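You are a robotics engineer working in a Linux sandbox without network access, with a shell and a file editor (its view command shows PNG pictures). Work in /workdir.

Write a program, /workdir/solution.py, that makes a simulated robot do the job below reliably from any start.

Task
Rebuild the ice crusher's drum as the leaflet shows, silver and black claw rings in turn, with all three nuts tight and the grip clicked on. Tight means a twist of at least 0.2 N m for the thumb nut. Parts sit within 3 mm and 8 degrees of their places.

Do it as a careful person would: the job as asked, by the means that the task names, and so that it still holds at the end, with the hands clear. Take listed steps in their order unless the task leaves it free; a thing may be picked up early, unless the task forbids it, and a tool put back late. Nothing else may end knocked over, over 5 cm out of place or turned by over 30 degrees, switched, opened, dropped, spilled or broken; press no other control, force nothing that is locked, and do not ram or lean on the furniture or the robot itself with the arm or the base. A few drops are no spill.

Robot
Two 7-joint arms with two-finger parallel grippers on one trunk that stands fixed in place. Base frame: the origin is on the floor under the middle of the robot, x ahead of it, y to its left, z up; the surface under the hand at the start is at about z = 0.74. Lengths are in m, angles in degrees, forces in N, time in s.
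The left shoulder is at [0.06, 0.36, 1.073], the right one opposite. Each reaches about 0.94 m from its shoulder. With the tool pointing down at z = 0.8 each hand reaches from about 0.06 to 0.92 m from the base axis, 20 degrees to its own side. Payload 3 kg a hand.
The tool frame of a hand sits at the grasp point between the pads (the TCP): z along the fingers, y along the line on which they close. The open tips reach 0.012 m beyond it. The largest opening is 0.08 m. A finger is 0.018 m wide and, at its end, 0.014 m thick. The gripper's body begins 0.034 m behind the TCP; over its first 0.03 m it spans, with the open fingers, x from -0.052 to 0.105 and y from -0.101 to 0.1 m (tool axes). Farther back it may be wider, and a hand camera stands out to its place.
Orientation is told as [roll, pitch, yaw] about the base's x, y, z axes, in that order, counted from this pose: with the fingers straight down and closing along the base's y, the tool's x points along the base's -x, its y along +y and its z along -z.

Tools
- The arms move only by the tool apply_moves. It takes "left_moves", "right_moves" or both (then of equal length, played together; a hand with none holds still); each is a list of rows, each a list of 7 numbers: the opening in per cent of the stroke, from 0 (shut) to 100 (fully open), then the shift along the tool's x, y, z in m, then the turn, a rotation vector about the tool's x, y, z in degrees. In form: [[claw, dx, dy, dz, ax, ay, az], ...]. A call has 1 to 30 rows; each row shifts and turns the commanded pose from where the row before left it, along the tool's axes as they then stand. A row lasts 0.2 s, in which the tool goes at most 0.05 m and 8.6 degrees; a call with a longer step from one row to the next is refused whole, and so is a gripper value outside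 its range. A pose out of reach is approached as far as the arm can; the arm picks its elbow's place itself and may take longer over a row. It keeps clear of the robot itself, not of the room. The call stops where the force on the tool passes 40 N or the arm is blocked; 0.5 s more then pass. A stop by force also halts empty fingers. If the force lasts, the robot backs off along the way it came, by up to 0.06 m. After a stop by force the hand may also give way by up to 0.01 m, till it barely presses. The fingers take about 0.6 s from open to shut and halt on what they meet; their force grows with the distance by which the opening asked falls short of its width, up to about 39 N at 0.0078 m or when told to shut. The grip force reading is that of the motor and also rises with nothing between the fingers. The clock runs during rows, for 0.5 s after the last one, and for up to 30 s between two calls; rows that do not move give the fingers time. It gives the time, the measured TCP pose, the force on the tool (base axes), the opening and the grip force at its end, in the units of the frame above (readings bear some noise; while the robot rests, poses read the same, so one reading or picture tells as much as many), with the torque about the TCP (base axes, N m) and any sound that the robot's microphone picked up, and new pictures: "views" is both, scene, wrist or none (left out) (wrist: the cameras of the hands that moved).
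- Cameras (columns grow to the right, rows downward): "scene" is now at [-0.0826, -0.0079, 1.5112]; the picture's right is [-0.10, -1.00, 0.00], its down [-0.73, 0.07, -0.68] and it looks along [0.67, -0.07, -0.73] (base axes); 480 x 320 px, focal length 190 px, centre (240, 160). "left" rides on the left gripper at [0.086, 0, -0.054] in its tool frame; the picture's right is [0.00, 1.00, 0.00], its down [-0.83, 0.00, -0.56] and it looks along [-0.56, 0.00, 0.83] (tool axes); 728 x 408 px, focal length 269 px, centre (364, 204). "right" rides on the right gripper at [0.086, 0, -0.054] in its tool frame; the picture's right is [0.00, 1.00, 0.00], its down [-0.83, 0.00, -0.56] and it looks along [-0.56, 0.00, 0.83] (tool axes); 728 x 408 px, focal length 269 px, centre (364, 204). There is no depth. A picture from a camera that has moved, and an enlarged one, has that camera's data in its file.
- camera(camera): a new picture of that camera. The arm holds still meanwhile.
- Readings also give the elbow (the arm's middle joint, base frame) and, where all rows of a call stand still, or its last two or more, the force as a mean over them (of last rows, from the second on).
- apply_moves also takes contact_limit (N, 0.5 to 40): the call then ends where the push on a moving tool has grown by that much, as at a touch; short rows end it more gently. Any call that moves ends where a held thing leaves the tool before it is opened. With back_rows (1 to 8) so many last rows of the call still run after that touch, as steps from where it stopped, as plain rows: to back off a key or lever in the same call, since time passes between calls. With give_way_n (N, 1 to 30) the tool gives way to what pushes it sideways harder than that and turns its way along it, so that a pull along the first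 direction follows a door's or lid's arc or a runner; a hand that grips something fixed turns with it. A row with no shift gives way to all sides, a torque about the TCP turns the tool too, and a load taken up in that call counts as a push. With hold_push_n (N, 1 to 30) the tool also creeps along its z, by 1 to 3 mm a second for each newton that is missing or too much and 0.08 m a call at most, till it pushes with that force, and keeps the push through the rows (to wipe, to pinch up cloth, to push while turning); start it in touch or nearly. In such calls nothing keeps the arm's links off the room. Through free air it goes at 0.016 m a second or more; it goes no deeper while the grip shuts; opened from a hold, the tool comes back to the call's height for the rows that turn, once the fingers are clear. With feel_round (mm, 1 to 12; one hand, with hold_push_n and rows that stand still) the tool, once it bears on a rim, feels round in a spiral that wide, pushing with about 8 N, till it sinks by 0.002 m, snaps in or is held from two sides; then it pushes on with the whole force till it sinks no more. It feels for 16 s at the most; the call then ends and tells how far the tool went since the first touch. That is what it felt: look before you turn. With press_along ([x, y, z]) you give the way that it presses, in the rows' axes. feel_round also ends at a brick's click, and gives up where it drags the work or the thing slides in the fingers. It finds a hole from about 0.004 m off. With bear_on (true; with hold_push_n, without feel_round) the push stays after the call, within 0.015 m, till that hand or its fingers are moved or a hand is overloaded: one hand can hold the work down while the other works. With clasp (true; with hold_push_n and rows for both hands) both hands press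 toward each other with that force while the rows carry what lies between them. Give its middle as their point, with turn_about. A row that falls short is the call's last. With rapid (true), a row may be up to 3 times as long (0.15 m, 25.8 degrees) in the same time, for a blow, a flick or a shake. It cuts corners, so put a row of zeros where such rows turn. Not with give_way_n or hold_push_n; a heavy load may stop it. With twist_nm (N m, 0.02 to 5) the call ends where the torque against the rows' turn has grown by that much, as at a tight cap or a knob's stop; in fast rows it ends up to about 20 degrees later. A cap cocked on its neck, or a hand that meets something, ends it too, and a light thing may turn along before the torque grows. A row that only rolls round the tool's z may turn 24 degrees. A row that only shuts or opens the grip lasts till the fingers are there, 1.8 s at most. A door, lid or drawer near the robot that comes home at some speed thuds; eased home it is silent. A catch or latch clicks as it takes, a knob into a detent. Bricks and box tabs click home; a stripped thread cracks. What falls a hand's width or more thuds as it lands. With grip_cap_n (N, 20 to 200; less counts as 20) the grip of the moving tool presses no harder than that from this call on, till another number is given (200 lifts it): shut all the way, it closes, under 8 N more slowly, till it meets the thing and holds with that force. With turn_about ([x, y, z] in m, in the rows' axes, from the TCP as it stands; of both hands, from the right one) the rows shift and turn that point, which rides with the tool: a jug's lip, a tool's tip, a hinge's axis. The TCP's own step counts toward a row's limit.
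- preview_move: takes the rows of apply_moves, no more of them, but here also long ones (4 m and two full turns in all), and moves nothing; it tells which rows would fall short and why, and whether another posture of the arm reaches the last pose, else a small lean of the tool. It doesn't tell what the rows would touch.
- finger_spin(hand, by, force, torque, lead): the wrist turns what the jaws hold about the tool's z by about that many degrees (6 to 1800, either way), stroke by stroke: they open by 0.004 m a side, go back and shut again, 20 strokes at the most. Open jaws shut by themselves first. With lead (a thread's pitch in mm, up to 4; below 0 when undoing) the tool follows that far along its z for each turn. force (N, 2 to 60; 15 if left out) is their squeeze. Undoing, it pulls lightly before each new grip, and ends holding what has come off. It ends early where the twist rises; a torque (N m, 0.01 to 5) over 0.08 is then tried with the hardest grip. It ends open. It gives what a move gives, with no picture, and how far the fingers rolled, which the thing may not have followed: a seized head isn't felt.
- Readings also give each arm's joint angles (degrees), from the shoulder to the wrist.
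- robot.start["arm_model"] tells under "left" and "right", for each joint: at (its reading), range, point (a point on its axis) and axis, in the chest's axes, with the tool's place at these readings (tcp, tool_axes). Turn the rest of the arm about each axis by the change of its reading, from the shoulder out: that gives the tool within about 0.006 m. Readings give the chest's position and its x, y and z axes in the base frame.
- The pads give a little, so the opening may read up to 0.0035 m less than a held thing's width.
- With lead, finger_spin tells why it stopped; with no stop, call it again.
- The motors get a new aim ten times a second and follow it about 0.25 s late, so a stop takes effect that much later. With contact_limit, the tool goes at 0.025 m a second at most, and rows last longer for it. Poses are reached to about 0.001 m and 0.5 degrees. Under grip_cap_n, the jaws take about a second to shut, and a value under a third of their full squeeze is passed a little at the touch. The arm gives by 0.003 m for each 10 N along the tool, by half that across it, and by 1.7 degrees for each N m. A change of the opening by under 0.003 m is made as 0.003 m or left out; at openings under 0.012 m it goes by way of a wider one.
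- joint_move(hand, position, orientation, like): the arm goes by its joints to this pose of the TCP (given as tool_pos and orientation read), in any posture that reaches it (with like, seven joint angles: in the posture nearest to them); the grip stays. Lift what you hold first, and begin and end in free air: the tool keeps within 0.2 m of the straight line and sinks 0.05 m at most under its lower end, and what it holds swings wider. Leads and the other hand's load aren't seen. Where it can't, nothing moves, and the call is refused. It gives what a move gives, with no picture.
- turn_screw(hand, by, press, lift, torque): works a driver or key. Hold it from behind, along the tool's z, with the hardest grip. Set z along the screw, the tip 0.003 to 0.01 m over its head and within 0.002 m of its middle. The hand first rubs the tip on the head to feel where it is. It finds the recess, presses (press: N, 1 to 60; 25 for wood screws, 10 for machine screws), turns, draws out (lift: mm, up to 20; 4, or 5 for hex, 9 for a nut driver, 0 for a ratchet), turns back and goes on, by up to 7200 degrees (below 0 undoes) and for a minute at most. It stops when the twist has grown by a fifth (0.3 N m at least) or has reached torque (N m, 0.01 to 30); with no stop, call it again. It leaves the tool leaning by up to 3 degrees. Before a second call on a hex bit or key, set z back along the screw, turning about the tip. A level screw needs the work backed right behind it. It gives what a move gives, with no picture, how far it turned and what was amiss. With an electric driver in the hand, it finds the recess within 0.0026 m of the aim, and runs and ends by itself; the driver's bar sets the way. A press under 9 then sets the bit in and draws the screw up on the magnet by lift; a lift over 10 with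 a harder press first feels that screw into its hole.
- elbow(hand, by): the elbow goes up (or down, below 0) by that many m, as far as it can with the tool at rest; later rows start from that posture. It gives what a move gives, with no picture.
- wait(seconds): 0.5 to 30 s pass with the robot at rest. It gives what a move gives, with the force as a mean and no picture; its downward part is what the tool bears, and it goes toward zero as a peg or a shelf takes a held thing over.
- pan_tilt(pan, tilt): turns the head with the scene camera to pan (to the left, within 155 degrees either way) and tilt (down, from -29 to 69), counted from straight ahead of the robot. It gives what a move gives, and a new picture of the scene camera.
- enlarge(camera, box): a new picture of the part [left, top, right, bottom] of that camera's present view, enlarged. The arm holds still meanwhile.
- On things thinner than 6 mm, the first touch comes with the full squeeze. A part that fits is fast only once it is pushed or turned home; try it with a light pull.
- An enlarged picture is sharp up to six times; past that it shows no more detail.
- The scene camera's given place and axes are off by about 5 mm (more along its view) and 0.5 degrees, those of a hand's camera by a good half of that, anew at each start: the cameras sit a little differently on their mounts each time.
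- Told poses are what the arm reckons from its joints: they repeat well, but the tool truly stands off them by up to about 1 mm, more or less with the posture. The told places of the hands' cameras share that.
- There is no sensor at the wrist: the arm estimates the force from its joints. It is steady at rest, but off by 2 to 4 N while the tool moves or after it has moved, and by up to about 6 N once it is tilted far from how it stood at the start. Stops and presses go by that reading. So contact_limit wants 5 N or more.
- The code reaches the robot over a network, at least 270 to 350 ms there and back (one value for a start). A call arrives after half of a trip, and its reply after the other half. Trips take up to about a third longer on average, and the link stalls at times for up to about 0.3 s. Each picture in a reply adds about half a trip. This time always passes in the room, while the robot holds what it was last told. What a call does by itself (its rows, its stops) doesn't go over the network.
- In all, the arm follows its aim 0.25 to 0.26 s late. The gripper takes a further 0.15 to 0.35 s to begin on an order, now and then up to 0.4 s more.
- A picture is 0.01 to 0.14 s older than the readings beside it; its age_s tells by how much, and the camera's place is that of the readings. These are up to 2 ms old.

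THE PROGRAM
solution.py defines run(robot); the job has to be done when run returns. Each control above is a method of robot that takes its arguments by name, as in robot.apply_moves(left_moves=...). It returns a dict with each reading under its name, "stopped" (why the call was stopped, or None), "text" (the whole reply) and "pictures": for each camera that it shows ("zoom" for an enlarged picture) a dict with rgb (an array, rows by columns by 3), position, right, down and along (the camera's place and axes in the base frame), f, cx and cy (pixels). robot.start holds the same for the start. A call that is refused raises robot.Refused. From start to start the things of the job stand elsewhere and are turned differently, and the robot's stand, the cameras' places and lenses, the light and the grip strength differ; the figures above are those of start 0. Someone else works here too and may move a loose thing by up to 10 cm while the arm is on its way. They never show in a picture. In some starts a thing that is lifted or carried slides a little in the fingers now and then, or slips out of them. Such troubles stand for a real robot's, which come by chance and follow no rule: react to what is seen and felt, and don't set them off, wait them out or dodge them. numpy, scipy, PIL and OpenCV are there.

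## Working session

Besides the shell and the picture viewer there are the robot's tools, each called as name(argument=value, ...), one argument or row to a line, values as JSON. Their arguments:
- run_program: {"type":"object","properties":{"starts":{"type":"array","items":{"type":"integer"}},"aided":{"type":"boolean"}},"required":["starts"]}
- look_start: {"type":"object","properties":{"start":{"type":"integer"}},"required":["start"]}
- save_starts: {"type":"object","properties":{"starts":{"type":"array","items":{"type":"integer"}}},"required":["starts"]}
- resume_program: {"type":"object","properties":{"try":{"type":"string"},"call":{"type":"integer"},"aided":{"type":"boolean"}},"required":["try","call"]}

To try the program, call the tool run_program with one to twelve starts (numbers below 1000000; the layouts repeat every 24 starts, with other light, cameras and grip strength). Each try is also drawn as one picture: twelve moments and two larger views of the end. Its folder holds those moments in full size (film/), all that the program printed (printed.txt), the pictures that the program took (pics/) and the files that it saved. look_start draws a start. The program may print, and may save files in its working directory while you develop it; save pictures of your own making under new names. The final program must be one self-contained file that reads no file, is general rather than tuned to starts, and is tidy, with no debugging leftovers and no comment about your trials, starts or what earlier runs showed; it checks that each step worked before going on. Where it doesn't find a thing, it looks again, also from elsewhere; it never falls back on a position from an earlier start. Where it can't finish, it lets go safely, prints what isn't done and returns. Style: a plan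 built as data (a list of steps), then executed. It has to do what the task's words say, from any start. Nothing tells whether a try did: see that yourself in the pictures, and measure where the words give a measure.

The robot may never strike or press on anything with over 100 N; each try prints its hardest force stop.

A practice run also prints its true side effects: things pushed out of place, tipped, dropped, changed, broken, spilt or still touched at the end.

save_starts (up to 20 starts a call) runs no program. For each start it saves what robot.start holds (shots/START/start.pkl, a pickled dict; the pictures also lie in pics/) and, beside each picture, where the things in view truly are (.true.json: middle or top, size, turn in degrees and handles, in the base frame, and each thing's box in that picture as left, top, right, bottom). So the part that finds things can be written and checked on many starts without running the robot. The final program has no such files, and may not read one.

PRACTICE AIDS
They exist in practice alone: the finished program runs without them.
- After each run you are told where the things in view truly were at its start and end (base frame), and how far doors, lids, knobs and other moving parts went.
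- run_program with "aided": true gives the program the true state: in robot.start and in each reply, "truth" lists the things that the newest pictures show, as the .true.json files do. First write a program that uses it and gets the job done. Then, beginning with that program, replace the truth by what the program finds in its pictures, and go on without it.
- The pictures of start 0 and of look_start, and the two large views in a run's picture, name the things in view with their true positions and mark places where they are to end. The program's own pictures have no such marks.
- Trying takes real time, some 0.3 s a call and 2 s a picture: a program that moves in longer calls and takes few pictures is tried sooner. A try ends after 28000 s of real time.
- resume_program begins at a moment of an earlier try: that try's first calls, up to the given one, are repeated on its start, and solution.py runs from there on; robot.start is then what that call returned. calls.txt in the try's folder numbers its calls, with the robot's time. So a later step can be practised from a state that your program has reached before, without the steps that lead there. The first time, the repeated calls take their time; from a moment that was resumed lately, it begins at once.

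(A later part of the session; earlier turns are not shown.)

```bash
cd /workdir && cat src/d_hand.py && cat src/f_grasp.py
```

```text
# ---------------------------------------------------------------- a hand

DOWN = pose(np.diag([-1.0, 1.0, -1.0]))
CAMERA_IN_TOOL = pose(Rotation.from_matrix([[0, -0.8268, -0.5625], [1, 0, 0], [0, -0.5625, 0.8268]]).as_matrix(),
                      (0.086, 0, -0.054))
STROKE = 0.08


class Trouble(Exception):
    """A step did not go as it should."""


def upright(at, spin=0.0, lean=(0, 0, 0)):
    """A tool pose: pointing down, spun about the vertical, then leaned by a rotation vector (degrees)."""
    return pose(Rotation.from_rotvec(lean, degrees=True).as_matrix(), at) @ turn("z", spin) @ DOWN


def spin_and_lean(T):
    axis = np.cross(-UP, T[:3, 2])
    lean = unit(axis) * angle(-UP, T[:3, 2])
    level = Rotation.from_rotvec(-lean, degrees=True).as_matrix() @ T[:3, :3]
    return heading(-level[:, 0]), lean


BODY = np.array([(-22, 22, -101, 101, -64, -34), (-32, 32, -104, 104, -130, -64), (-53, -22, -16, 16, -90, -44),
                 (22, 69, -22, 22, -110, -50), (69, 105, -22, 22, -110, -36), (-50, 50, -50, 50, -230, -110)]) * MM
FINGER_BOXES = np.array([(-9, 9, 0, 14.5, -6, 9), (-6, 6, 0, 14.5, 9, 12), (-10, 10, 7, 21, -14, -5),
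                         (-11, 11, 10, 27, -36, -14)]) * MM


def hand_boxes(opening):
    """The hand as boxes in its tool frame, each a lower and an upper corner."""
    finger = FINGER_BOXES + np.array([0, 0, 1, 1, 0, 0]) * opening / 2
    boxes = np.vstack([BODY, finger, finger[:, [0, 1, 3, 2, 4, 5]] * (1, 1, -1, -1, 1, 1)])
    return boxes[:, ::2], boxes[:, 1::2]


def clearance(tool, opening, points, sweep=0.0):
    """How far the points keep from a hand that has come so far along its axis; below 0 inside it."""
    low, high = hand_boxes(opening)
    low = low - (0, 0, sweep)
    local = put(inv(tool), points)
    local = local[(np.abs(local - (0.026, 0, -0.1)) < (0.11, 0.135, 0.14 + sweep)).all(1)]
    if not len(local):
        return 0.03
    beyond = np.maximum(low - local[:, None], local[:, None] - high)
    return min(0.03, (np.linalg.norm(np.maximum(beyond, 0), axis=2) + np.minimum(beyond.max(2), 0)).min())


def hand_points(opening):
    """Points on the faces of the gripper, in its tool frame."""
    faces = []
    for low, high in zip(*hand_boxes(opening)):
        spacing = 4 * MM if low[2] > -0.04 else 8 * MM
        axes = [np.linspace(a, b, int((b - a) / spacing) + 2) for a, b in zip(low, high)]
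        grid = np.stack(np.meshgrid(*axes), -1).reshape(-1, 3)
        faces.append(grid[((grid == low) | (grid == high)).any(1) & (grid[:, 2] > -0.13)])
    return np.vstack(faces)


class Hand:
    """One arm with its gripper and camera."""

    def __init__(self, robot, side):
        self.robot, self.side = robot, side
        self.sign = 1 if side == "left" else -1
        self.shoulder = np.array(robot.start["chest position"]) + robot.start["arm_model"][side]["point"][0]
        self.rest, self.mount = upright((0.40, 0.42 * self.sign, 1.03)), np.eye(4)
        self.read(robot.start)
        self.aim, self.opening = self.pose.copy(), STROKE
        picture = robot.start["pictures"][side]
        self.lens = {name: picture[name] for name in ("f", "cx", "cy")}
        self.frame = np.array(picture["rgb"].shape[1::-1])

    def read(self, reply):
        value = lambda name: reply[f"{self.side}_{name}"]
        self.reply = reply
        self.pose = pose(Rotation.from_euler("xyz", value("orientation"), degrees=True).as_matrix(),
                         value("tool_pos")) @ DOWN
        self.width, self.force = value("grip_width"), np.array(value("ft_force"))
        self.joints = np.array(value("joint angles"))
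        return reply

    @property
    def holding(self):
        return self.opening == 0 and self.width > 4 * MM

    @property
    def parked(self):
        return apart(self.aim, self.rest)[0] < 0.02

    def unwound(self, T, bias=0.0):
        """T's spin, counted so that the wrist reaches it without passing its stop."""
        middle = heading(T[:3, 3] - self.shoulder) - 45 * self.sign + bias
        return middle + wrap(spin_and_lean(T)[0] - middle)

    def strain(self, T):
        """How near the wrist's stop this pose is: 0 in mid range, 1 at the stop."""
        return abs(self.unwound(T) - heading(T[:3, 3] - self.shoulder) + 45 * self.sign) / 164

    def effort(self, T):
        """How hard this pose is on the arm: near the wrist's stop, or pointing back or upward."""
        outward, level = unit((T[:3, 3] - self.shoulder) * (1, 1, 0)), T[:3, 2] * (1, 1, 0)
        return self.strain(T) ** 2 + (np.linalg.norm(level) - level @ outward) / 2 + 2 * max(0.0, T[2, 2])

    def path(self, goals, step, turn_step):
        """Poses from the present aim through the goals, with lean and spin changing evenly."""
        poses, spin = [self.aim], self.unwound(self.aim, self.sign * (self.joints[6] + 45) / 2)
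        for goal in goals:
            distance, degrees = apart(poses[-1], goal)
            first = np.r_[poses[-1][:3, 3], spin, spin_and_lean(poses[-1])[1]]
            spin = self.unwound(goal) if degrees > 30 else spin + wrap(spin_and_lean(goal)[0] - spin)
            change = np.r_[goal[:3, 3], spin, spin_and_lean(goal)[1]] - first
            swing = abs(change[3]) + np.linalg.norm(change[4:])
            for t in np.linspace(0, 1, int(np.ceil(max(distance / step, swing / turn_step) - 1e-6)) + 1)[1:]:
                now = first + t * change
                poses.append(upright(now[:3], now[3], now[4:]))
        return poses

    def rows(self, goals, step, turn_step):
        poses = self.path(goals, step, turn_step)
        changes = [inv(a) @ b for a, b in zip(poses, poses[1:])] or [np.eye(4)]
        return np.array([[100 * self.opening / STROKE, *T[:3, 3], *np.degrees(rotvec(T))] for T in changes]).tolist()

    def still(self, count):
        return [[100 * self.opening / STROKE] + [0.0] * 6] * count

    def reaches(self, *goals):
        """Whether the arm can follow this path from where it stands."""
        try:
            reply = self.robot.preview_move(**{self.side + "_moves": self.rows(goals, 0.3, 45)[:30]})
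        except self.robot.Refused:
            return False
        return "every row is in reach" in reply["text"]

    def send(self, rows, **options):
        for first in range(0, len(rows), 30):
            reply = self.read(self.robot.apply_moves(**{self.side + "_moves": rows[first:first + 30]}, **options))
            if reply["stopped"]:
                break
        return reply["stopped"]

    def move(self, *goals, opening=None, step=0.04, settle=0, **options):
        """Go through the goals; returns why the move was stopped, or None."""
        if opening is not None:
            self.opening = float(np.clip(opening, 0, STROKE))
        for leg in [goals] if options else [goals, goals[-1:]]:
            stopped = self.send(self.rows(leg, step, 8.0) + self.still(settle), **options)
            distance, degrees = apart(self.pose, goals[-1])
            if not stopped and distance < 2.5 * MM and degrees < 2:
                self.aim = nudged(goals[-1], 0.25 * gap(self.pose, goals[-1]))
                return None
            self.aim = self.pose.copy()
            if stopped:
                return stopped
        return "it fell short"

    def push(self, newtons, *goals, **options):
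        """Press straight down with this force, for a moment or while going slowly through the goals."""
        self.send(self.rows(goals, 1 * MM, 1.0) if goals else self.still(8), hold_push_n=newtons,
                  press_along=(-UP @ self.pose[:3, :3]).tolist(), **options)
        self.aim = self.pose.copy()

    def spin(self, degrees, pitch, torque):
        """Turn the nut between the fingers along its thread. Returns the twist that ended it, 0 for none."""
        reply = self.read(self.robot.finger_spin(hand=self.side, by=degrees, force=35, torque=torque,
                                                 lead=float(np.copysign(pitch / MM, degrees))))
        self.aim = self.pose.copy()
        self.opening = 0.0 if reply[self.side + "_finger_force"] > 10 else min(self.width, STROKE)
        stopped = reply["stopped"] or ""
        slip = re.search(r"at about ([0-9.]+) N m", stopped)
        if stopped and not slip and "twist" not in stopped and degrees > 0:
            raise Trouble(stopped)
        return float(slip[1]) if slip else torque if stopped else 0.0

    def lift_elbow(self):
        """Turning the wrist swings the elbow aside bit by bit, till the shoulder would meet its stop."""
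        if abs(self.joints[2]) > 25 and angle(self.pose[:3, 2], -UP) < 50:
            self.read(self.robot.elbow(hand=self.side, by=0.25))

    def jaws(self, opening):
        self.opening = float(np.clip(opening, 0, STROKE))
        self.send(self.still(1))
        return self.width

    def fingers(self, finger=FINGER, tool=None):
        tool = self.pose if tool is None else tool
        return [(finger, tool @ turn("z", a) @ shift(y=self.width / 2)) for a in (0, 180)]

    def look(self, points=None, blocks=(), zoom=6.0):
        """A picture from the hand's camera, enlarged as far as it still holds the points."""
        if points is None:
            picture = self.robot.camera(camera=self.side)["pictures"][self.side]
        else:
            local = put(inv(self.pose @ CAMERA_IN_TOOL @ self.mount), points)
            pixels = local[:, :2] / np.maximum(local[:, 2:], 0.02) * self.lens["f"] + (self.lens["cx"], self.lens["cy"])
            low, high = np.clip(pixels.min(0), 0, self.frame), np.clip(pixels.max(0), 0, self.frame)
            half = self.frame / 2 * np.clip(((high - low) / self.frame).max(), 1 / zoom, 1)
            centre = np.clip((low + high) / 2, half, self.frame - half)
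            corners = [int(round(v)) for v in (*(centre - half), *(centre + half))]
            picture = self.robot.enlarge(camera=self.side, box=corners)["pictures"]["zoom"]
        view = View(picture, self.mount)
        view.tool = view.told @ inv(CAMERA_IN_TOOL)
        view.blocks = [*blocks, *self.fingers(tool=view.tool)]
        return view

    def look_at(self, shape, T, margin, blocks=()):
        return self.look(put(T, shape.corners(margin)), blocks)

    def calibrate(self):
        """Find how the camera truly sits on the hand from a picture of the finger ends; tells whether that worked."""
        pads = pads_shape(self.jaws(0.036))
        self.mount = np.eye(4)
        view = self.look_at(pads, self.pose @ PADS_IN_TOOL, 10 * MM)
        view.camera, view.blocks = CAMERA_IN_TOOL, self.fingers(FINGER_STEM, np.eye(4))
        starts = [aligned(pads, shift(*CAMERA_IN_TOOL[:3, 2] * depth) @ PADS_IN_TOOL, [view], (12, 10, 0), step=0.5)
                  for depth in np.arange(-15, 16, 2.5) * MM]
        fit = max((Fit(pads, start, [view], spread(4, 0.3), (1.5, 0.7, 0.4), prior=PADS_IN_TOOL, most=300)
                   for start in starts), key=lambda f: f.score)
        self.mount = inv(CAMERA_IN_TOOL) @ PADS_IN_TOOL @ inv(fit.pose) @ CAMERA_IN_TOOL
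        return fit.score > 0.55


# ---------------------------------------------------------------- grasps

class Grasp(NamedTuple):
    tool: np.ndarray    # in the part's frame
    width: float
    lean: float         # between the tool's axis and the part's
    cost: float


def pinches(centre, width, spins, cost=0.0, backs=(3, 5, 7, 8, 9.5)):
    """Grasps on two opposite faces: spun about the part's axis, leaned about the closing line, and drawn back (mm)."""
    return [Grasp(upright(np.array(centre) * MM, spin) @ turn("y", lean) @ shift(z=-back * MM), width * MM, abs(lean),
                  cost + 0.03 * back)
            for spin in spins for lean in range(-165, 181, 15) for back in backs]


def ring_grasps(phase):
    """By the hub's flats or corners, or across the tips of two claws where the ring lies upside down."""
    by_claws = pinches((0, 0, 2.5), 68, range(phase + 14, phase + 374, 60), 0, (3, 6))
    return (pinches((0, 0, 11.5), 26, range(30, 360, 60), 0, (7, 8)) + pinches((0, 0, 11.5), 26, range(0, 360, 60), 0.6, (7, 8))
            + [grasp for grasp in by_claws if grasp.lean > 120])


ALL_ROUND, ALONG_X, ALONG_Y = range(0, 360, 15), (90, 270), (0, 180)
GRASPS = {
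    SILVER: ring_grasps(30),
    BLACK: ring_grasps(0),
    COMB.shape: (pinches((0, -22, 7), 16, ALONG_X) + pinches((0, 27, 7), 16, ALONG_X, 0.3)
                 + pinches((0, -28, 7), 16, ALONG_X, 0.5) + pinches((0, 0, 7), 76, ALONG_Y, 2.0)),
    PLATE.shape: (pinches((22, 0, 5), 40, ALONG_Y) + pinches((0, 0, 5), 40, ALONG_Y, 0.5)
                  + pinches((47, 30, 5), 18, ALONG_X, 1.0) + pinches((47, -30, 5), 18, ALONG_X, 1.0)),
    BUSH.shape: pinches((0, 0, 6.5), 28, ALL_ROUND, backs=(5, 7.5, 9.5)),
    NUT.shape: pinches((0, 0, 6), 26.7, ALL_ROUND, backs=(5, 8, 9.5)),
    CRANK.shape: (pinches((0, 0, 9), 24, ALONG_Y, 0, (5, 8)) + pinches((0, 0, 9), 24, (30, 150, 210, 330), 0.5, (5, 8))
                  + pinches((-24, 0, 4.5), 15.3, ALONG_Y, 2.0) + pinches((-50, 0, 4.5), 16.2, ALONG_Y, 3.0)),
    GRIP.shape: (pinches((0, 0, 12), 22, ALL_ROUND, backs=(3.3, 5)) + pinches((0, 0, 20), 22, ALL_ROUND, 0.3, (3.3, 5))
                 + pinches((0, 0, 29), 22, ALL_ROUND, 0.1, (3.3, 5, 7.5))),
}


def crowding(tool, opening, hazards):
    """The cost of bringing the open hand to this pose. A hazard is points, and for margins (mm) the cost per mm inside."""
    rooms = [(clearance(tool, opening, points, 0.06) / MM, margins) for points, margins in hazards]
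    return sum(weight * max(0.0, margin - room) for room, margins in rooms for margin, weight in margins.items())


def cheapest(options, surcharge):
    """Options (cost, ...) in the order of their cost plus a surcharge, which is worked out only where needed."""
    heap = [(option[0], number, False) for number, option in enumerate(options)]
    heapq.heapify(heap)
    while heap:
        cost, number, whole = heapq.heappop(heap)
        if whole:
            yield cost, *options[number][1:]
        else:
            heapq.heappush(heap, (cost + surcharge(*options[number][1:]), number, True))
```

```bash
cd /workdir && cat src/g_job.py && cat src/h_run.py
```

```text
# ---------------------------------------------------------------- the plan

class Step(NamedTuple):
    name: str
    kind: Kind
    shape: Shape
    seat: np.ndarray    # where the part ends, in the base's frame
    tip: float          # the top of the post that it goes on
    threaded: float     # the height from which the post guides it home
    finish: str         # slide, press or screw; or aside, for a part that is only moved out of the way

    @property
    def most_lean(self):
        return {"screw": 0, "aside": 180}.get(self.finish, 30)


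SHAFT, RODS, PIN = 0.1375, 0.1055, 0.137
CRANK_SEAT = shift(z=0.1075)


def level_steps(level):
    colour, shape = (("silver", SILVER), ("black", BLACK))[level % 2]
    return [Step(f"{colour} ring {level + 1}", RING, shape, shift(z=0.014 * level), SHAFT, 0.102, "slide"),
            Step(f"comb {level + 1}", COMB, COMB.shape, shift(0.047, 0, 0.014 * level), RODS, 0.095, "slide")]


PLAN = [
    *(step for level in range(6) for step in level_steps(level)),
    Step("top plate", PLATE, PLATE.shape, shift(z=0.084), SHAFT, 0.097, "slide"),
    Step("bush", BUSH, BUSH.shape, shift(z=0.094), SHAFT, 0.101, "press"),
    Step("first rod nut", NUT, NUT.shape, shift(0.047, 0.030, 0.094), RODS, RODS - 0.0035, "screw"),
    Step("second rod nut", NUT, NUT.shape, shift(0.047, -0.030, 0.094), RODS, RODS - 0.0035, "screw"),
    Step("crank", CRANK, CRANK.shape, CRANK_SEAT, SHAFT, 0.112, "slide"),
    Step("thumb nut", NUT, NUT.shape, shift(z=0.1255), SHAFT, SHAFT - 0.0035, "screw"),
    Step("grip", GRIP, GRIP.shape, shift(-0.080, 0, 0.1165), PIN, 0.128, "press"),
]
PITCH, TIGHT, TIGHT_ENOUGH = 1.25 * MM, 0.32, 0.25
TRAVEL, STAND_OFF, HOVER, LONGEST_SLIDE = 0.955, 0.06, SHAFT + 0.035, 0.088
MEETING_PLACE = (0.50, 0.0, 1.06)
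TRIES = 6


# ---------------------------------------------------------------- moving about and looking

def raised(T, *others):
    """T lifted till the hand, turned as in any of these poses, passes over the posts."""
    tilt = np.radians(min(90, max(angle(S[:3, 2], -UP) for S in (T, *others))))
    height = TRAVEL + max(0.0, 0.105 * np.sin(tilt) - 0.036 * np.cos(tilt) - 0.012)
    return shift(z=max(0.0, height - T[2, 3])) @ T


class Bench:
    """Both hands, and what they know of the table."""

    def __init__(self, robot):
        self.hands = [Hand(robot, "left"), Hand(robot, "right")]
        self.base, self.loose, self.done, self.surveys = None, [], [], 0
        self.mat = self.clutter = np.zeros((0, 3))

    def other(self, hand):
        return self.hands[hand is self.hands[0]]

    def route(self, hand, goal):
        """Up, across and down to the goal, swinging toward the robot if something tall stands in the way."""
        first, last = raised(hand.aim, goal), raised(goal, hand.aim)
        tall = self.clutter[self.clutter[:, 2] > TRAVEL - 0.05]
        routes = [[first, shift(-pull) @ first, shift(-pull) @ last, last] for pull in (0.0, 0.06, 0.12)]
        room = lambda route: min(0.02, *(clearance(T, STROKE, tall) for T in hand.path(route, 0.04, 15)))
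        return [*max(routes, key=room), goal]

    def travel(self, hand, goal, opening=None):
        distance, degrees = apart(hand.aim, goal)
        path = [goal] if distance < 0.02 and degrees < 10 else self.route(hand, goal)
        stopped = hand.move(*path, opening=opening, settle=1)
        if stopped:
            raise Trouble(f"the {hand.side} hand was stopped on its way: {stopped}")
        hand.lift_elbow()

    def park(self, hand):
        if not hand.parked:
            self.travel(hand, hand.rest)

    def go(self, hand, goal, opening=None):
        """Bring a hand to a pose in free air, with the other one out of its way."""
        self.park(self.other(hand))
        self.travel(hand, goal, opening)

    def calibrate(self):
        for hand in self.hands:
            for x, lean in ((0.45, 20), (0.35, 30), (0.50, 10)):
                self.go(hand, upright((x, 0.22 * hand.sign, 1.0), lean=(0, lean, 0)))
                if hand.calibrate():
                    break
            else:
                raise Trouble(f"the {hand.side} camera does not show its fingers")

    def built(self):
        return [Part(STAND, self.base)] + [Part(step.kind, self.base @ step.seat, step.shape) for step in self.done]

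    def blocks(self, but=None):
        return [(part.shape, part.pose) for part in self.built() if part.kind is not but]

    def survey(self):
        """Look the table over, each time from other places; find the base, the loose parts, the mat and the clutter."""
        back, aside = ((0.0, 0.0), (0.03, -0.05), (0.06, 0.06))[self.surveys % 3]
        self.surveys += 1
        rows = []
        for hand in self.hands:
            for x, lean, order in ((0.44, 20, -1), (0.64, 15, 1)):
                rows.append([])
                for y in (0.10, 0.17, 0.24, 0.31)[::order]:
                    tool = upright((0, 0, 0), lean=(0, lean, 0))
                    eye = np.array([x - back, (y + aside) * hand.sign, 1.08])
                    self.go(hand, shift(*(eye - (tool @ CAMERA_IN_TOOL)[:3, 3])) @ tool, STROKE)
                    rows[-1].append(hand.look(blocks=self.blocks() if self.done else []))
        views, to_do = [view for row in rows for view in row], PLAN[len(self.done):]
        wanted = {} if self.done else {STAND: 1}
        for kind in (PLATE, CRANK, COMB, RING, NUT, GRIP, BUSH):
            wanted[kind] = sum(step.kind is kind for step in to_do)
        found = find_parts(views, wanted, self.built() if self.done else [])
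        rings = sorted((part for part in found if part.kind is RING), key=lambda ring: ring.darkest)
        for rank, ring in enumerate(rings):
            ring.dye(rank < sum(step.shape is BLACK for step in to_do) if len(rings) == wanted[RING] else ring.darkest < -1.6)
        self.loose = [part for part in found if part.kind is not STAND]
        self.base = next((part.pose for part in found if part.kind is STAND), self.base)
        self.mat = find_mat(views)
        if self.base is None or not len(self.mat):
            raise Trouble("the base is not to be seen")
        self.clutter = find_clutter([pair for row in rows for pair in zip(row, row[1:])], self.loose + self.built(), self.mat)

    def inspect(self, hand, part):
        """Measure a loose part from near by."""
        view = hand.look_at(part.shape, part.pose, 0.012, self.blocks())
        fit = best_lie(part.shape, [part.pose @ twin for twin in part.kind.twins], [view], (9, 9, 0), (2.5, 1.5, 0.7, 0.4))
        if fit.score < 0.4:
            raise Trouble(f"the {part.kind.name} is not where it was seen")
        part.pose = fit.pose

    def in_hand(self, hand, shape, held, blocks=()):
        """The pose, in the tool's frame, of the part that was last known to be held so."""
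        view = hand.look_at(shape, hand.pose @ held, 0.008, blocks)
        fit = Fit(shape, view.tool @ held, [view], spread(2, 4))
        if fit.score < 0.6:
            starts = [view.tool @ turn("y", a) @ held @ turn("z", b) for a in (0, -10, 10, -20, 20) for b in (0, -10, 10)]
            fits = [Fit(shape, aligned(shape, T, [view], (6, 6, 6)), [view], spread(3, 6), most=200) for T in starts]
            fit = max(fit, *fits, key=lambda f: f.score)
        if fit.score < 0.3:
            raise Trouble("the part is not to be seen in the hand")
        return inv(view.tool) @ fit.pose

    def find_seat(self, step, hand, blocks=()):
        """Measure the step's post as this hand sees it from where it is; returns the pose of the seat on it."""
        low = 0.014 * sum(done.kind is RING for done in self.done) - 0.014
        around = put(self.base, [(x, y, z) for x in (-0.03, 0.07) for y in (-0.045, 0.045) for z in (low, 0.14)])
        view = hand.look(around, [*self.blocks(but=STAND), *blocks])
        fit = Fit(BASE, aligned(BASE, self.base, [view], (4, 4, 0), step=0.5), [view], spread(2, 0.25, 0.7, 1.0), (1.5, 0.7, 0.4))
        if fit.score > 0.35:
            self.base = levelled(BASE, fit.pose)
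        if step.kind is not GRIP:
            return (fit.pose if fit.score > 0.35 else self.base) @ step.seat
        view = hand.look_at(CRANK.shape, self.base @ CRANK_SEAT, 0.008, [*self.blocks(but=CRANK), *blocks])
        fit = max((Fit(CRANK.shape, self.base @ CRANK_SEAT @ turn("z", a), [view], spread(1, 1, 3), (2, 1, 0.5))
                   for a in range(-6, 7, 2)), key=lambda f: f.score)
        if fit.score < 0.35:
            raise Trouble("the crank's pin is not to be seen")
        return fit.pose @ inv(CRANK_SEAT) @ step.seat

    def on_post(self, step, hand, seat, least):
        """Where the step's part is seen on its post, with at least this score; None if it isn't there."""
        shape, doubt = step.shape, spread(0.5, 1, 3, 2)
        for span in (0.004, step.tip - step.seat[2, 3] + 0.004):
            corners = put(seat, shape.corners(0.008))
            view = hand.look(np.vstack([corners, corners + span * UP]), self.blocks())
            fit = max((Fit(shape, shift(z=rise) @ seat, [view], doubt, (2, 1, 0.5), most=250) for rise in np.arange(0, span, 0.003)),
                      key=lambda f: f.score)
            if fit.score > 0.55:
                break
        return fit.pose if fit.score > least else None


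# ---------------------------------------------------------------- taking hold

class Handler(Bench):
    """Picks parts up, passes them from hand to hand and sets them down."""

    def hazards(self, part):
        """What the hand has to keep off while it takes this part, the two tall sorts first."""
        near = lambda points, reach: points[np.linalg.norm(points[:, :2] - part.middle[:2], axis=1) < reach]
        table = np.stack(np.meshgrid(*[np.arange(-0.16, 0.16, 0.006)] * 2, [0]), -1).reshape(-1, 3) + (*part.middle[:2], TABLE)
        ground = np.vstack([table, near(self.mat, 0.06), near(self.mat[::11], 0.16)])
        foot = part.points()[:, 2].min()
        ground[:, 2] += np.clip(wrap(foot - TABLE, MAT), -2 * MM, 2 * MM)
        others = np.vstack([np.zeros((0, 3))] + [p.points()[::3] for p in self.loose if p is not part])
        built = np.vstack([p.points()[::3] for p in self.built()])
        nest = put(self.base, [(x, y, -0.004) for x in np.arange(-0.066, 0.082, 0.004) for y in np.arange(-0.06, 0.061, 0.004)])
        clutter = near(self.clutter, 0.2)
        low = clutter[:, 2] < TABLE + 0.04
        return [(near(np.vstack([built, nest]), 0.25), {6: 0.4, 1: 10.0}), (clutter[~low], {16: 0.25, 6: 0.8, 0: 3.0}),
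                (ground, {1.5: 3.0}), (part.points(), {1.5: 1.0}), (near(others, 0.2), {4: 0.6, 0: 1.0}), (clutter[low], {5: 0.3})]

    def seated(self, step, hand, held, near):
        """The tool's pose with the part on its seat, turned as its symmetry allows to suit the wrist."""
        tools = [self.base @ step.seat @ turn("z", a) @ inv(held) for a in np.arange(0, 360, max(step.kind.period, 15))]
        return min(tools, key=lambda T: hand.effort(T) + abs(hand.unwound(T) - hand.unwound(near)) / 1000)

    def release_height(self, tool, opening):
        """How far above this pose the hand has to stay to keep off what is built."""
        points = np.vstack([part.points()[::2] for part in self.built()])
        points, low, high = points[points[:, 2] > tool[2, 3] - 0.06], -0.2 * MM, 0.16
        while high - low > 0.2 * MM:
            rise = (low + high) / 2
            free = clearance(shift(z=rise) @ tool, opening, points[points[:, 2] > tool[2, 3] + rise - 0.06], 0.1) > 1.2 * MM
            low, high = (low, rise) if free else (rise, high)
        return max(high, 0.0)

    def way_home(self, step, hand, grasp, near):
        """The tool's poses over the post and at its lowest; none if this grasp can't bring the part far enough."""
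        seat, height = self.seated(step, hand, inv(grasp.tool), near), step.seat[2, 3]
        rise = self.release_height(seat, grasp.width + 0.006)
        if rise > (0.5 * MM if step.finish == "screw" else step.threaded - height):
            return []
        return [shift(z=HOVER - height) @ seat, shift(z=rise) @ seat]

    def partner(self, step, taker, held, width):
        """A grasp with which the taker gets a part that the other hand holds so, and can bring it home; or None."""
        giver = put(inv(held), hand_points(width + 0.008))
        hazards = [(giver, {2.5: 4.0, 12: 0.1}), (Part(step.kind, LEVEL_POSE, step.shape).points(), {1.5: 1.0})]
        options = [(grasp.cost + grasp.lean / 30, grasp) for grasp in GRASPS[step.shape] if grasp.lean <= step.most_lean]
        for cost, grasp in cheapest(options, lambda grasp: crowding(grasp.tool, grasp.width + 0.010, hazards)):
            if cost > 6:
                return None
            if self.way_home(step, taker, grasp, taker.aim):
                return grasp

    @staticmethod
    def offered(step, held):
        """A nut goes on either way up, so the side that faces away from the hand counts as its top."""
        return held @ about(NUT.shape.middle, UPSIDE_DOWN) if step.kind is NUT and held[2, 2] < 0 else held

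    def choose(self, step, parts):
        """The part, hand, grasp and opening that serve best; the grasp may be one that needs the other hand afterwards."""
        options, hazards, costs = [], {part: self.hazards(part) for part in parts}, {}
        for part in parts:
            for grasp in GRASPS[step.shape]:
                tool = part.pose @ grasp.tool
                tilt = angle(tool[:3, 2], -UP)
                if tilt < 48:
                    cost = grasp.cost + tilt / 25 + (4 if grasp.lean > step.most_lean else min(grasp.lean, 30) / 30)
                    options += [(cost + extra + 4 * max(0, -hand.sign * tool[1, 3]) + hand.strain(tool) ** 4, part, hand, grasp,
                                 min(STROKE, grasp.width + play))
                                for hand in self.hands if hand.strain(tool) < 0.95 for play, extra in ((0.012, 0), (0.007, 0.4))]

        def once(key, work, *arguments):
            if key not in costs:
                costs[key] = work(*arguments)
            return costs[key]

        def squeeze(part, grasp, opening):
            tool = part.pose @ grasp.tool
            above = [shift(z=z) @ tool @ shift(z=-STAND_OFF) for z in (0.0, 0.04, 0.08)]
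            cost = crowding(tool, opening, hazards[part])
            return cost if cost > 30 else max(cost, *(crowding(T, max(opening, 0.045), hazards[part][:2]) for T in above))

        def surcharge(part, hand, grasp, opening):
            cost = once((part, id(grasp), opening), squeeze, part, grasp, opening)
            if grasp.lean > step.most_lean or step.finish == "aside" or cost > 30:
                return cost
            seat = self.seated(step, hand, inv(grasp.tool), part.pose @ grasp.tool)
            if step.seat[2, 3] + LONGEST_SLIDE < step.threaded:
                cost += once(id(grasp), self.release_height, seat, grasp.width + 0.006) > LONGEST_SLIDE
            return cost + 2 * hand.strain(seat) ** 6

        previews = 0
        for cost, part, hand, grasp, opening in cheapest(options, surcharge):
            if cost > 30 or previews > 80:
                break
            tool, held, serves, home = part.pose @ grasp.tool, self.offered(step, inv(grasp.tool)), True, []
            if grasp.lean > step.most_lean:
                serves = once(tuple(held[:3, 2:].round(4).flat), self.partner, step, self.other(hand), held, grasp.width)
            elif step.finish != "aside":
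                serves = home = self.way_home(step, hand, grasp, tool)
            if serves:
                self.park(self.other(hand))
                previews += 1
                if hand.reaches(raised(tool @ shift(z=-STAND_OFF)), tool, raised(tool), *home):
                    return part, hand, grasp, opening
        raise Trouble(f"there is no way to take the {step.kind.name}")

    def grip(self, hand, tool, grasp, opening):
        """Bring the open fingers round a part and shut them; backs off again where that fails."""
        hand.move(tool @ shift(z=-0.04), opening=opening, settle=1)
        for _ in range(2):
            if hand.move(tool, contact_limit=8, step=0.01, settle=1) is None:
                break
        if apart(hand.pose, tool)[0] > 3 * MM or abs(hand.jaws(0) - grasp.width) > 4.5 * MM:
            hand.jaws(opening)
            hand.move(tool @ shift(z=-STAND_OFF), step=0.02)
            raise Trouble("the fingers did not get hold of the part")

    def pick(self, step, parts):
        """Take one of the parts. Returns the hand, and the part's pose in its tool frame once it is held fit to go on."""
        if not parts:
            raise Trouble(f"no {step.kind.name} for it is to be seen")
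        for _ in range(3):
            part, hand, grasp, opening = self.choose(step, parts)
            planned = part.pose @ grasp.tool
            self.go(hand, planned @ shift(z=-STAND_OFF), max(opening, 0.045))
            self.inspect(hand, part)
            tool, parts = part.pose @ grasp.tool, [part]
            if apart(tool, planned)[0] < 0.008 and apart(tool, planned)[1] < 7:
                break
        self.grip(hand, tool, grasp, opening)
        held = inv(hand.pose) @ part.pose
        back = 0.03 if part in self.loose else 0.0
        self.loose = [other for other in self.loose if other is not part]
        hand.move(shift(z=0.01) @ tool, shift(z=0.02) @ tool @ shift(z=-back), step=0.02)
        if not hand.holding:
            raise Trouble(f"the {step.kind.name} has left the fingers")
        return (hand, held) if grasp.lean <= step.most_lean else self.hand_over(step, hand, held)

    def hand_over(self, step, giver, held):
        """Pass the part to the other hand, which takes it the right way up. Returns that hand and its hold."""
        taker = self.other(giver)
        self.travel(giver, raised(giver.aim))
        held = self.offered(step, self.in_hand(giver, step.shape, held, self.blocks()))
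        grasp = self.partner(step, taker, held, giver.width)
        if grasp is None:
            raise Trouble("the other hand cannot get at the part")
        across = Rotation.align_vectors([(0, giver.sign, 0)], [grasp.tool[:3, 2] - held[2, :3]])[0].as_matrix()
        places = [shift(*MEETING_PLACE) @ turn("y", a) @ pose(across) @ shift(*-grasp.tool[:3, 3]) for a in range(0, 360, 15)]
        for place in sorted(places, key=lambda T: giver.effort(T @ inv(held)) ** 2 + taker.effort(T @ grasp.tool) ** 2)[:8]:
            ready = place @ grasp.tool @ shift(z=-STAND_OFF)
            aside = shift(y=0.1 * taker.sign) @ ready
            if giver.reaches(raised(giver.aim, place @ inv(held)), place @ inv(held)):
                self.travel(giver, place @ inv(held))
                if taker.reaches(aside, ready, place @ grasp.tool):
                    break
        else:
            raise Trouble("the hands cannot meet")
        self.travel(taker, aside, max(grasp.width + 0.010, 0.045))
        held = self.in_hand(giver, step.shape, held)
        taker.move(giver.pose @ held @ grasp.tool @ shift(z=-STAND_OFF), settle=1)
        told = giver.pose @ held
        seen = taker.pose @ self.in_hand(taker, step.shape, inv(taker.pose) @ told, giver.fingers())
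        part = nudged(told, 0.5 * gap(seen, told) * (1, 1, 1, 0, 0, 0)) if apart(seen, told)[0] < 4 * MM else told
        self.grip(taker, part @ grasp.tool, grasp, grasp.width + 0.010)
        giver.jaws(giver.width + 0.008)
        giver.move(giver.aim @ shift(z=-0.08), step=0.02)
        giver.move(shift(y=0.06 * giver.sign) @ giver.aim)
        return taker, inv(taker.pose) @ part

    def set_down(self, hand):
        """Put what the hand holds on a free place of the mat. Returns the tool's pose at letting go."""
        drum = [Part(step.kind, self.base @ step.seat) for step in PLAN]
        things = np.vstack([part.points()[::3] for part in self.loose + drum] + [self.clutter])
        spots, on_mat = self.mat[::7, :2], cKDTree(self.mat[:, :2])
        off_edge = np.max([on_mat.query(spots + side)[0] for side in ngon(0.05, 8)], axis=0)
        room = np.minimum(cKDTree(things[:, :2]).query(spots)[0], 0.15) - 3 * off_edge
        x, y = spots[(room - 0.05 * np.linalg.norm(spots - (0.58, 0.15 * hand.sign), axis=1)).argmax()]
        self.go(hand, upright((x, y, TABLE + MAT + 0.07)))
        hand.move(upright((x, y, TABLE + MAT + 0.012)), contact_limit=7, step=0.003)
        tool = hand.pose
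        hand.jaws(hand.width + 0.012)
        hand.move(shift(z=STAND_OFF) @ tool, step=0.02, settle=1)
        return tool

    def make_room(self, step):
        """Move those parts away that the hand could not get at under this step's part."""
        roof = cKDTree(Part(step.kind, self.base @ step.seat).points()[:, :2])
        for part in [p for p in self.loose if p.kind is not step.kind and roof.query(p.middle[:2])[0] < 0.11]:
            hand, held = self.pick(step._replace(kind=part.kind, shape=part.shape, finish="aside"), [part])
            part.pose = levelled(part.shape, self.set_down(hand) @ held)
            self.inspect(hand, part)
            self.loose.append(part)

    def let_go(self):
        """Get both hands empty and out of the way."""
        for hand in sorted(self.hands, key=lambda h: h.holding):
            if not hand.holding and not hand.parked:
                hand.move(hand.aim @ shift(z=-0.05), step=0.02)
            for _ in range(3):
                try:
                    if hand.holding:
                        self.set_down(hand)
                    self.park(hand)
                    break
                except Trouble:
                    hand.move(raised(hand.aim))
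                    hand.lift_elbow()


# ---------------------------------------------------------------- putting in place

class Job(Handler):
    """Carries out the steps of the plan."""

    @staticmethod
    def lean_on(hand, seat):
        hand.push(10)

    @staticmethod
    def wiggle(hand, seat):
        hand.push(8, *(about(seat[:3, 3], turn("z", a)) @ hand.aim for a in (4, -4, 0)), twist_nm=0.4)

    @staticmethod
    def feel(hand, seat):
        hand.push(10, feel_round=2)

    def put_on(self, step, hand, held):
        """Thread the held part on its post and lower it as far as the hand can go. Returns its seat and its pose."""
        bottom = step.seat[2, 3] + step.shape.low[2]
        for _ in range(3):
            tool = self.seated(step, hand, held, hand.pose)
            self.go(hand, shift(z=HOVER - bottom) @ tool)
            held = self.in_hand(hand, step.shape, held, self.blocks())
            seat = self.find_seat(step, hand, [(step.shape, hand.pose @ held)])
            spin = heading((inv(seat) @ tool @ held)[:3, 0])
            tool = seat @ turn("z", spin - wrap(spin, step.kind.period)) @ inv(held)
            lowest = shift(z=self.release_height(tool, hand.width + 0.006) + 0.5 * MM) @ tool
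            height = lambda: step.seat[2, 3] + (inv(seat) @ hand.pose @ held)[2, 3]
            hand.move(shift(z=step.tip - bottom + 0.005) @ tool, step=0.02, contact_limit=12, settle=1)
            hand.move(lowest, step=0.005, contact_limit=8, settle=1)
            for coax in (self.lean_on, self.wiggle, self.feel, None):
                if not hand.holding:
                    raise Trouble(f"the {step.kind.name} has left the fingers")
                if height() < step.threaded + 1 * MM:
                    return seat, hand.pose @ held
                if coax:
                    coax(hand, seat)
                    hand.move(shift(z=lowest[2, 3] - hand.pose[2, 3]) @ hand.pose, step=0.005, contact_limit=8, settle=1)
        raise Trouble("it does not go on its post")

    def withdraw(self, step, hand):
        """Let go of the part on its post and lift the hand clear."""
        if hand.holding:
            hand.jaws(hand.width + 0.006)
        hand.move(shift(z=max(0.0, self.base[2, 3] + max(HOVER, step.seat[2, 3] + 0.06) + 0.02 - hand.aim[2, 3])) @ hand.aim, settle=1)

    def slide(self, step, hand, seat, part):
        self.withdraw(step, hand)

    def press(self, step, hand, seat, part):
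        """Push the part home with the finger ends, harder each time, till it clicks or the hardest push is spent."""
        self.withdraw(step, hand)
        top = put(seat, step.shape.high * UP) + 0.012 * UP
        tool = upright(top, spin_and_lean(hand.aim)[0])
        self.travel(hand, shift(z=max(0.06, hand.aim[2, 3] - top[2])) @ tool,
                    0.016 if step.tip > step.seat[2, 3] + step.shape.high[2] else 0.0)
        hand.move(shift(z=part[2, 3] - seat[2, 3] + 0.004) @ tool, step=0.02, contact_limit=10, settle=1)
        for newtons in (15, 28, 40):
            hand.move(shift(z=-0.035) @ tool, step=0.003, contact_limit=newtons)
            if "click" in hand.reply["text"]:
                break
        self.withdraw(step, hand)

    def screw(self, step, hand, seat, part):
        """Run the nut down and tighten it. One that binds on the way is turned back."""
        if not hand.holding:
            tool = upright(put(seat, (0, 0, 0.0145 + part[2, 3] - seat[2, 3])), spin_and_lean(hand.aim)[0])
            self.travel(hand, shift(z=STAND_OFF) @ tool, 0.04)
            self.grip(hand, tool, GRASPS[step.shape][0], 0.04)
        lowest, twist = hand.pose[2, 3] - part[2, 3] + seat[2, 3], 0.0
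        for _ in range(7):
            if twist < TIGHT_ENOUGH:
                twist = hand.spin(1800, PITCH, TIGHT)
        if twist and hand.pose[2, 3] > lowest + 3 * MM:
            hand.spin(-720, PITCH, 2 * TIGHT)
            raise Trouble("it binds on its thread")
        if twist < TIGHT_ENOUGH:
            raise Trouble("it has not come tight")
        self.withdraw(step, hand)

    def attempt(self, step, afresh):
        """One try at a step; afresh, it first looks at the post and, if need be, at the whole table."""
        part, stuck = None, []
        if afresh and self.base is not None:
            place = put(self.base @ step.seat, (0, 0, 0))
            hand = self.hands[int(place[1] < 0)]
            self.go(hand, upright((*place[:2], self.base[2, 3] + 0.22)), 0.05)
            seat = self.find_seat(step, hand)
            part = self.on_post(step, hand, seat, 0.5)
        if part is None and (afresh or not self.surveys):
            self.survey()
        if part is not None and step.finish == "slide" and part[2, 3] > seat[2, 3] + 2.5 * MM:
            part, stuck = None, [Part(step.kind, part, step.shape)]
        if part is None:
            if step.kind is CRANK:
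                self.make_room(step)
            hand, held = self.pick(step, stuck or [loose for loose in self.loose if loose.shape is step.shape])
            seat, part = self.put_on(step, hand, held)
        getattr(self, step.finish)(step, hand, seat, part)
        part = self.on_post(step, hand, seat, 0.35)
        if part is None or part[2, 3] > seat[2, 3] + 2.5 * MM:
            raise Trouble("it is not on its seat")

    def do(self, step):
        for number in range(TRIES):
            try:
                self.attempt(step, afresh=number > 0)
                self.done.append(step)
                return
            except Trouble as trouble:
                print(f"{step.name}: {trouble}")
                self.let_go()
        raise Trouble(f"the {step.name} could not be put in place")


def run(robot):
    job = Job(robot)
    try:
        job.calibrate()
        for step in PLAN:
            job.do(step)
        print("The drum is rebuilt.")
    except (Trouble, robot.Refused) as trouble:
        print(f"Stopped: {trouble}. Not done: {', '.join(step.name for step in PLAN[len(job.done):])}.")
    job.let_go()
```

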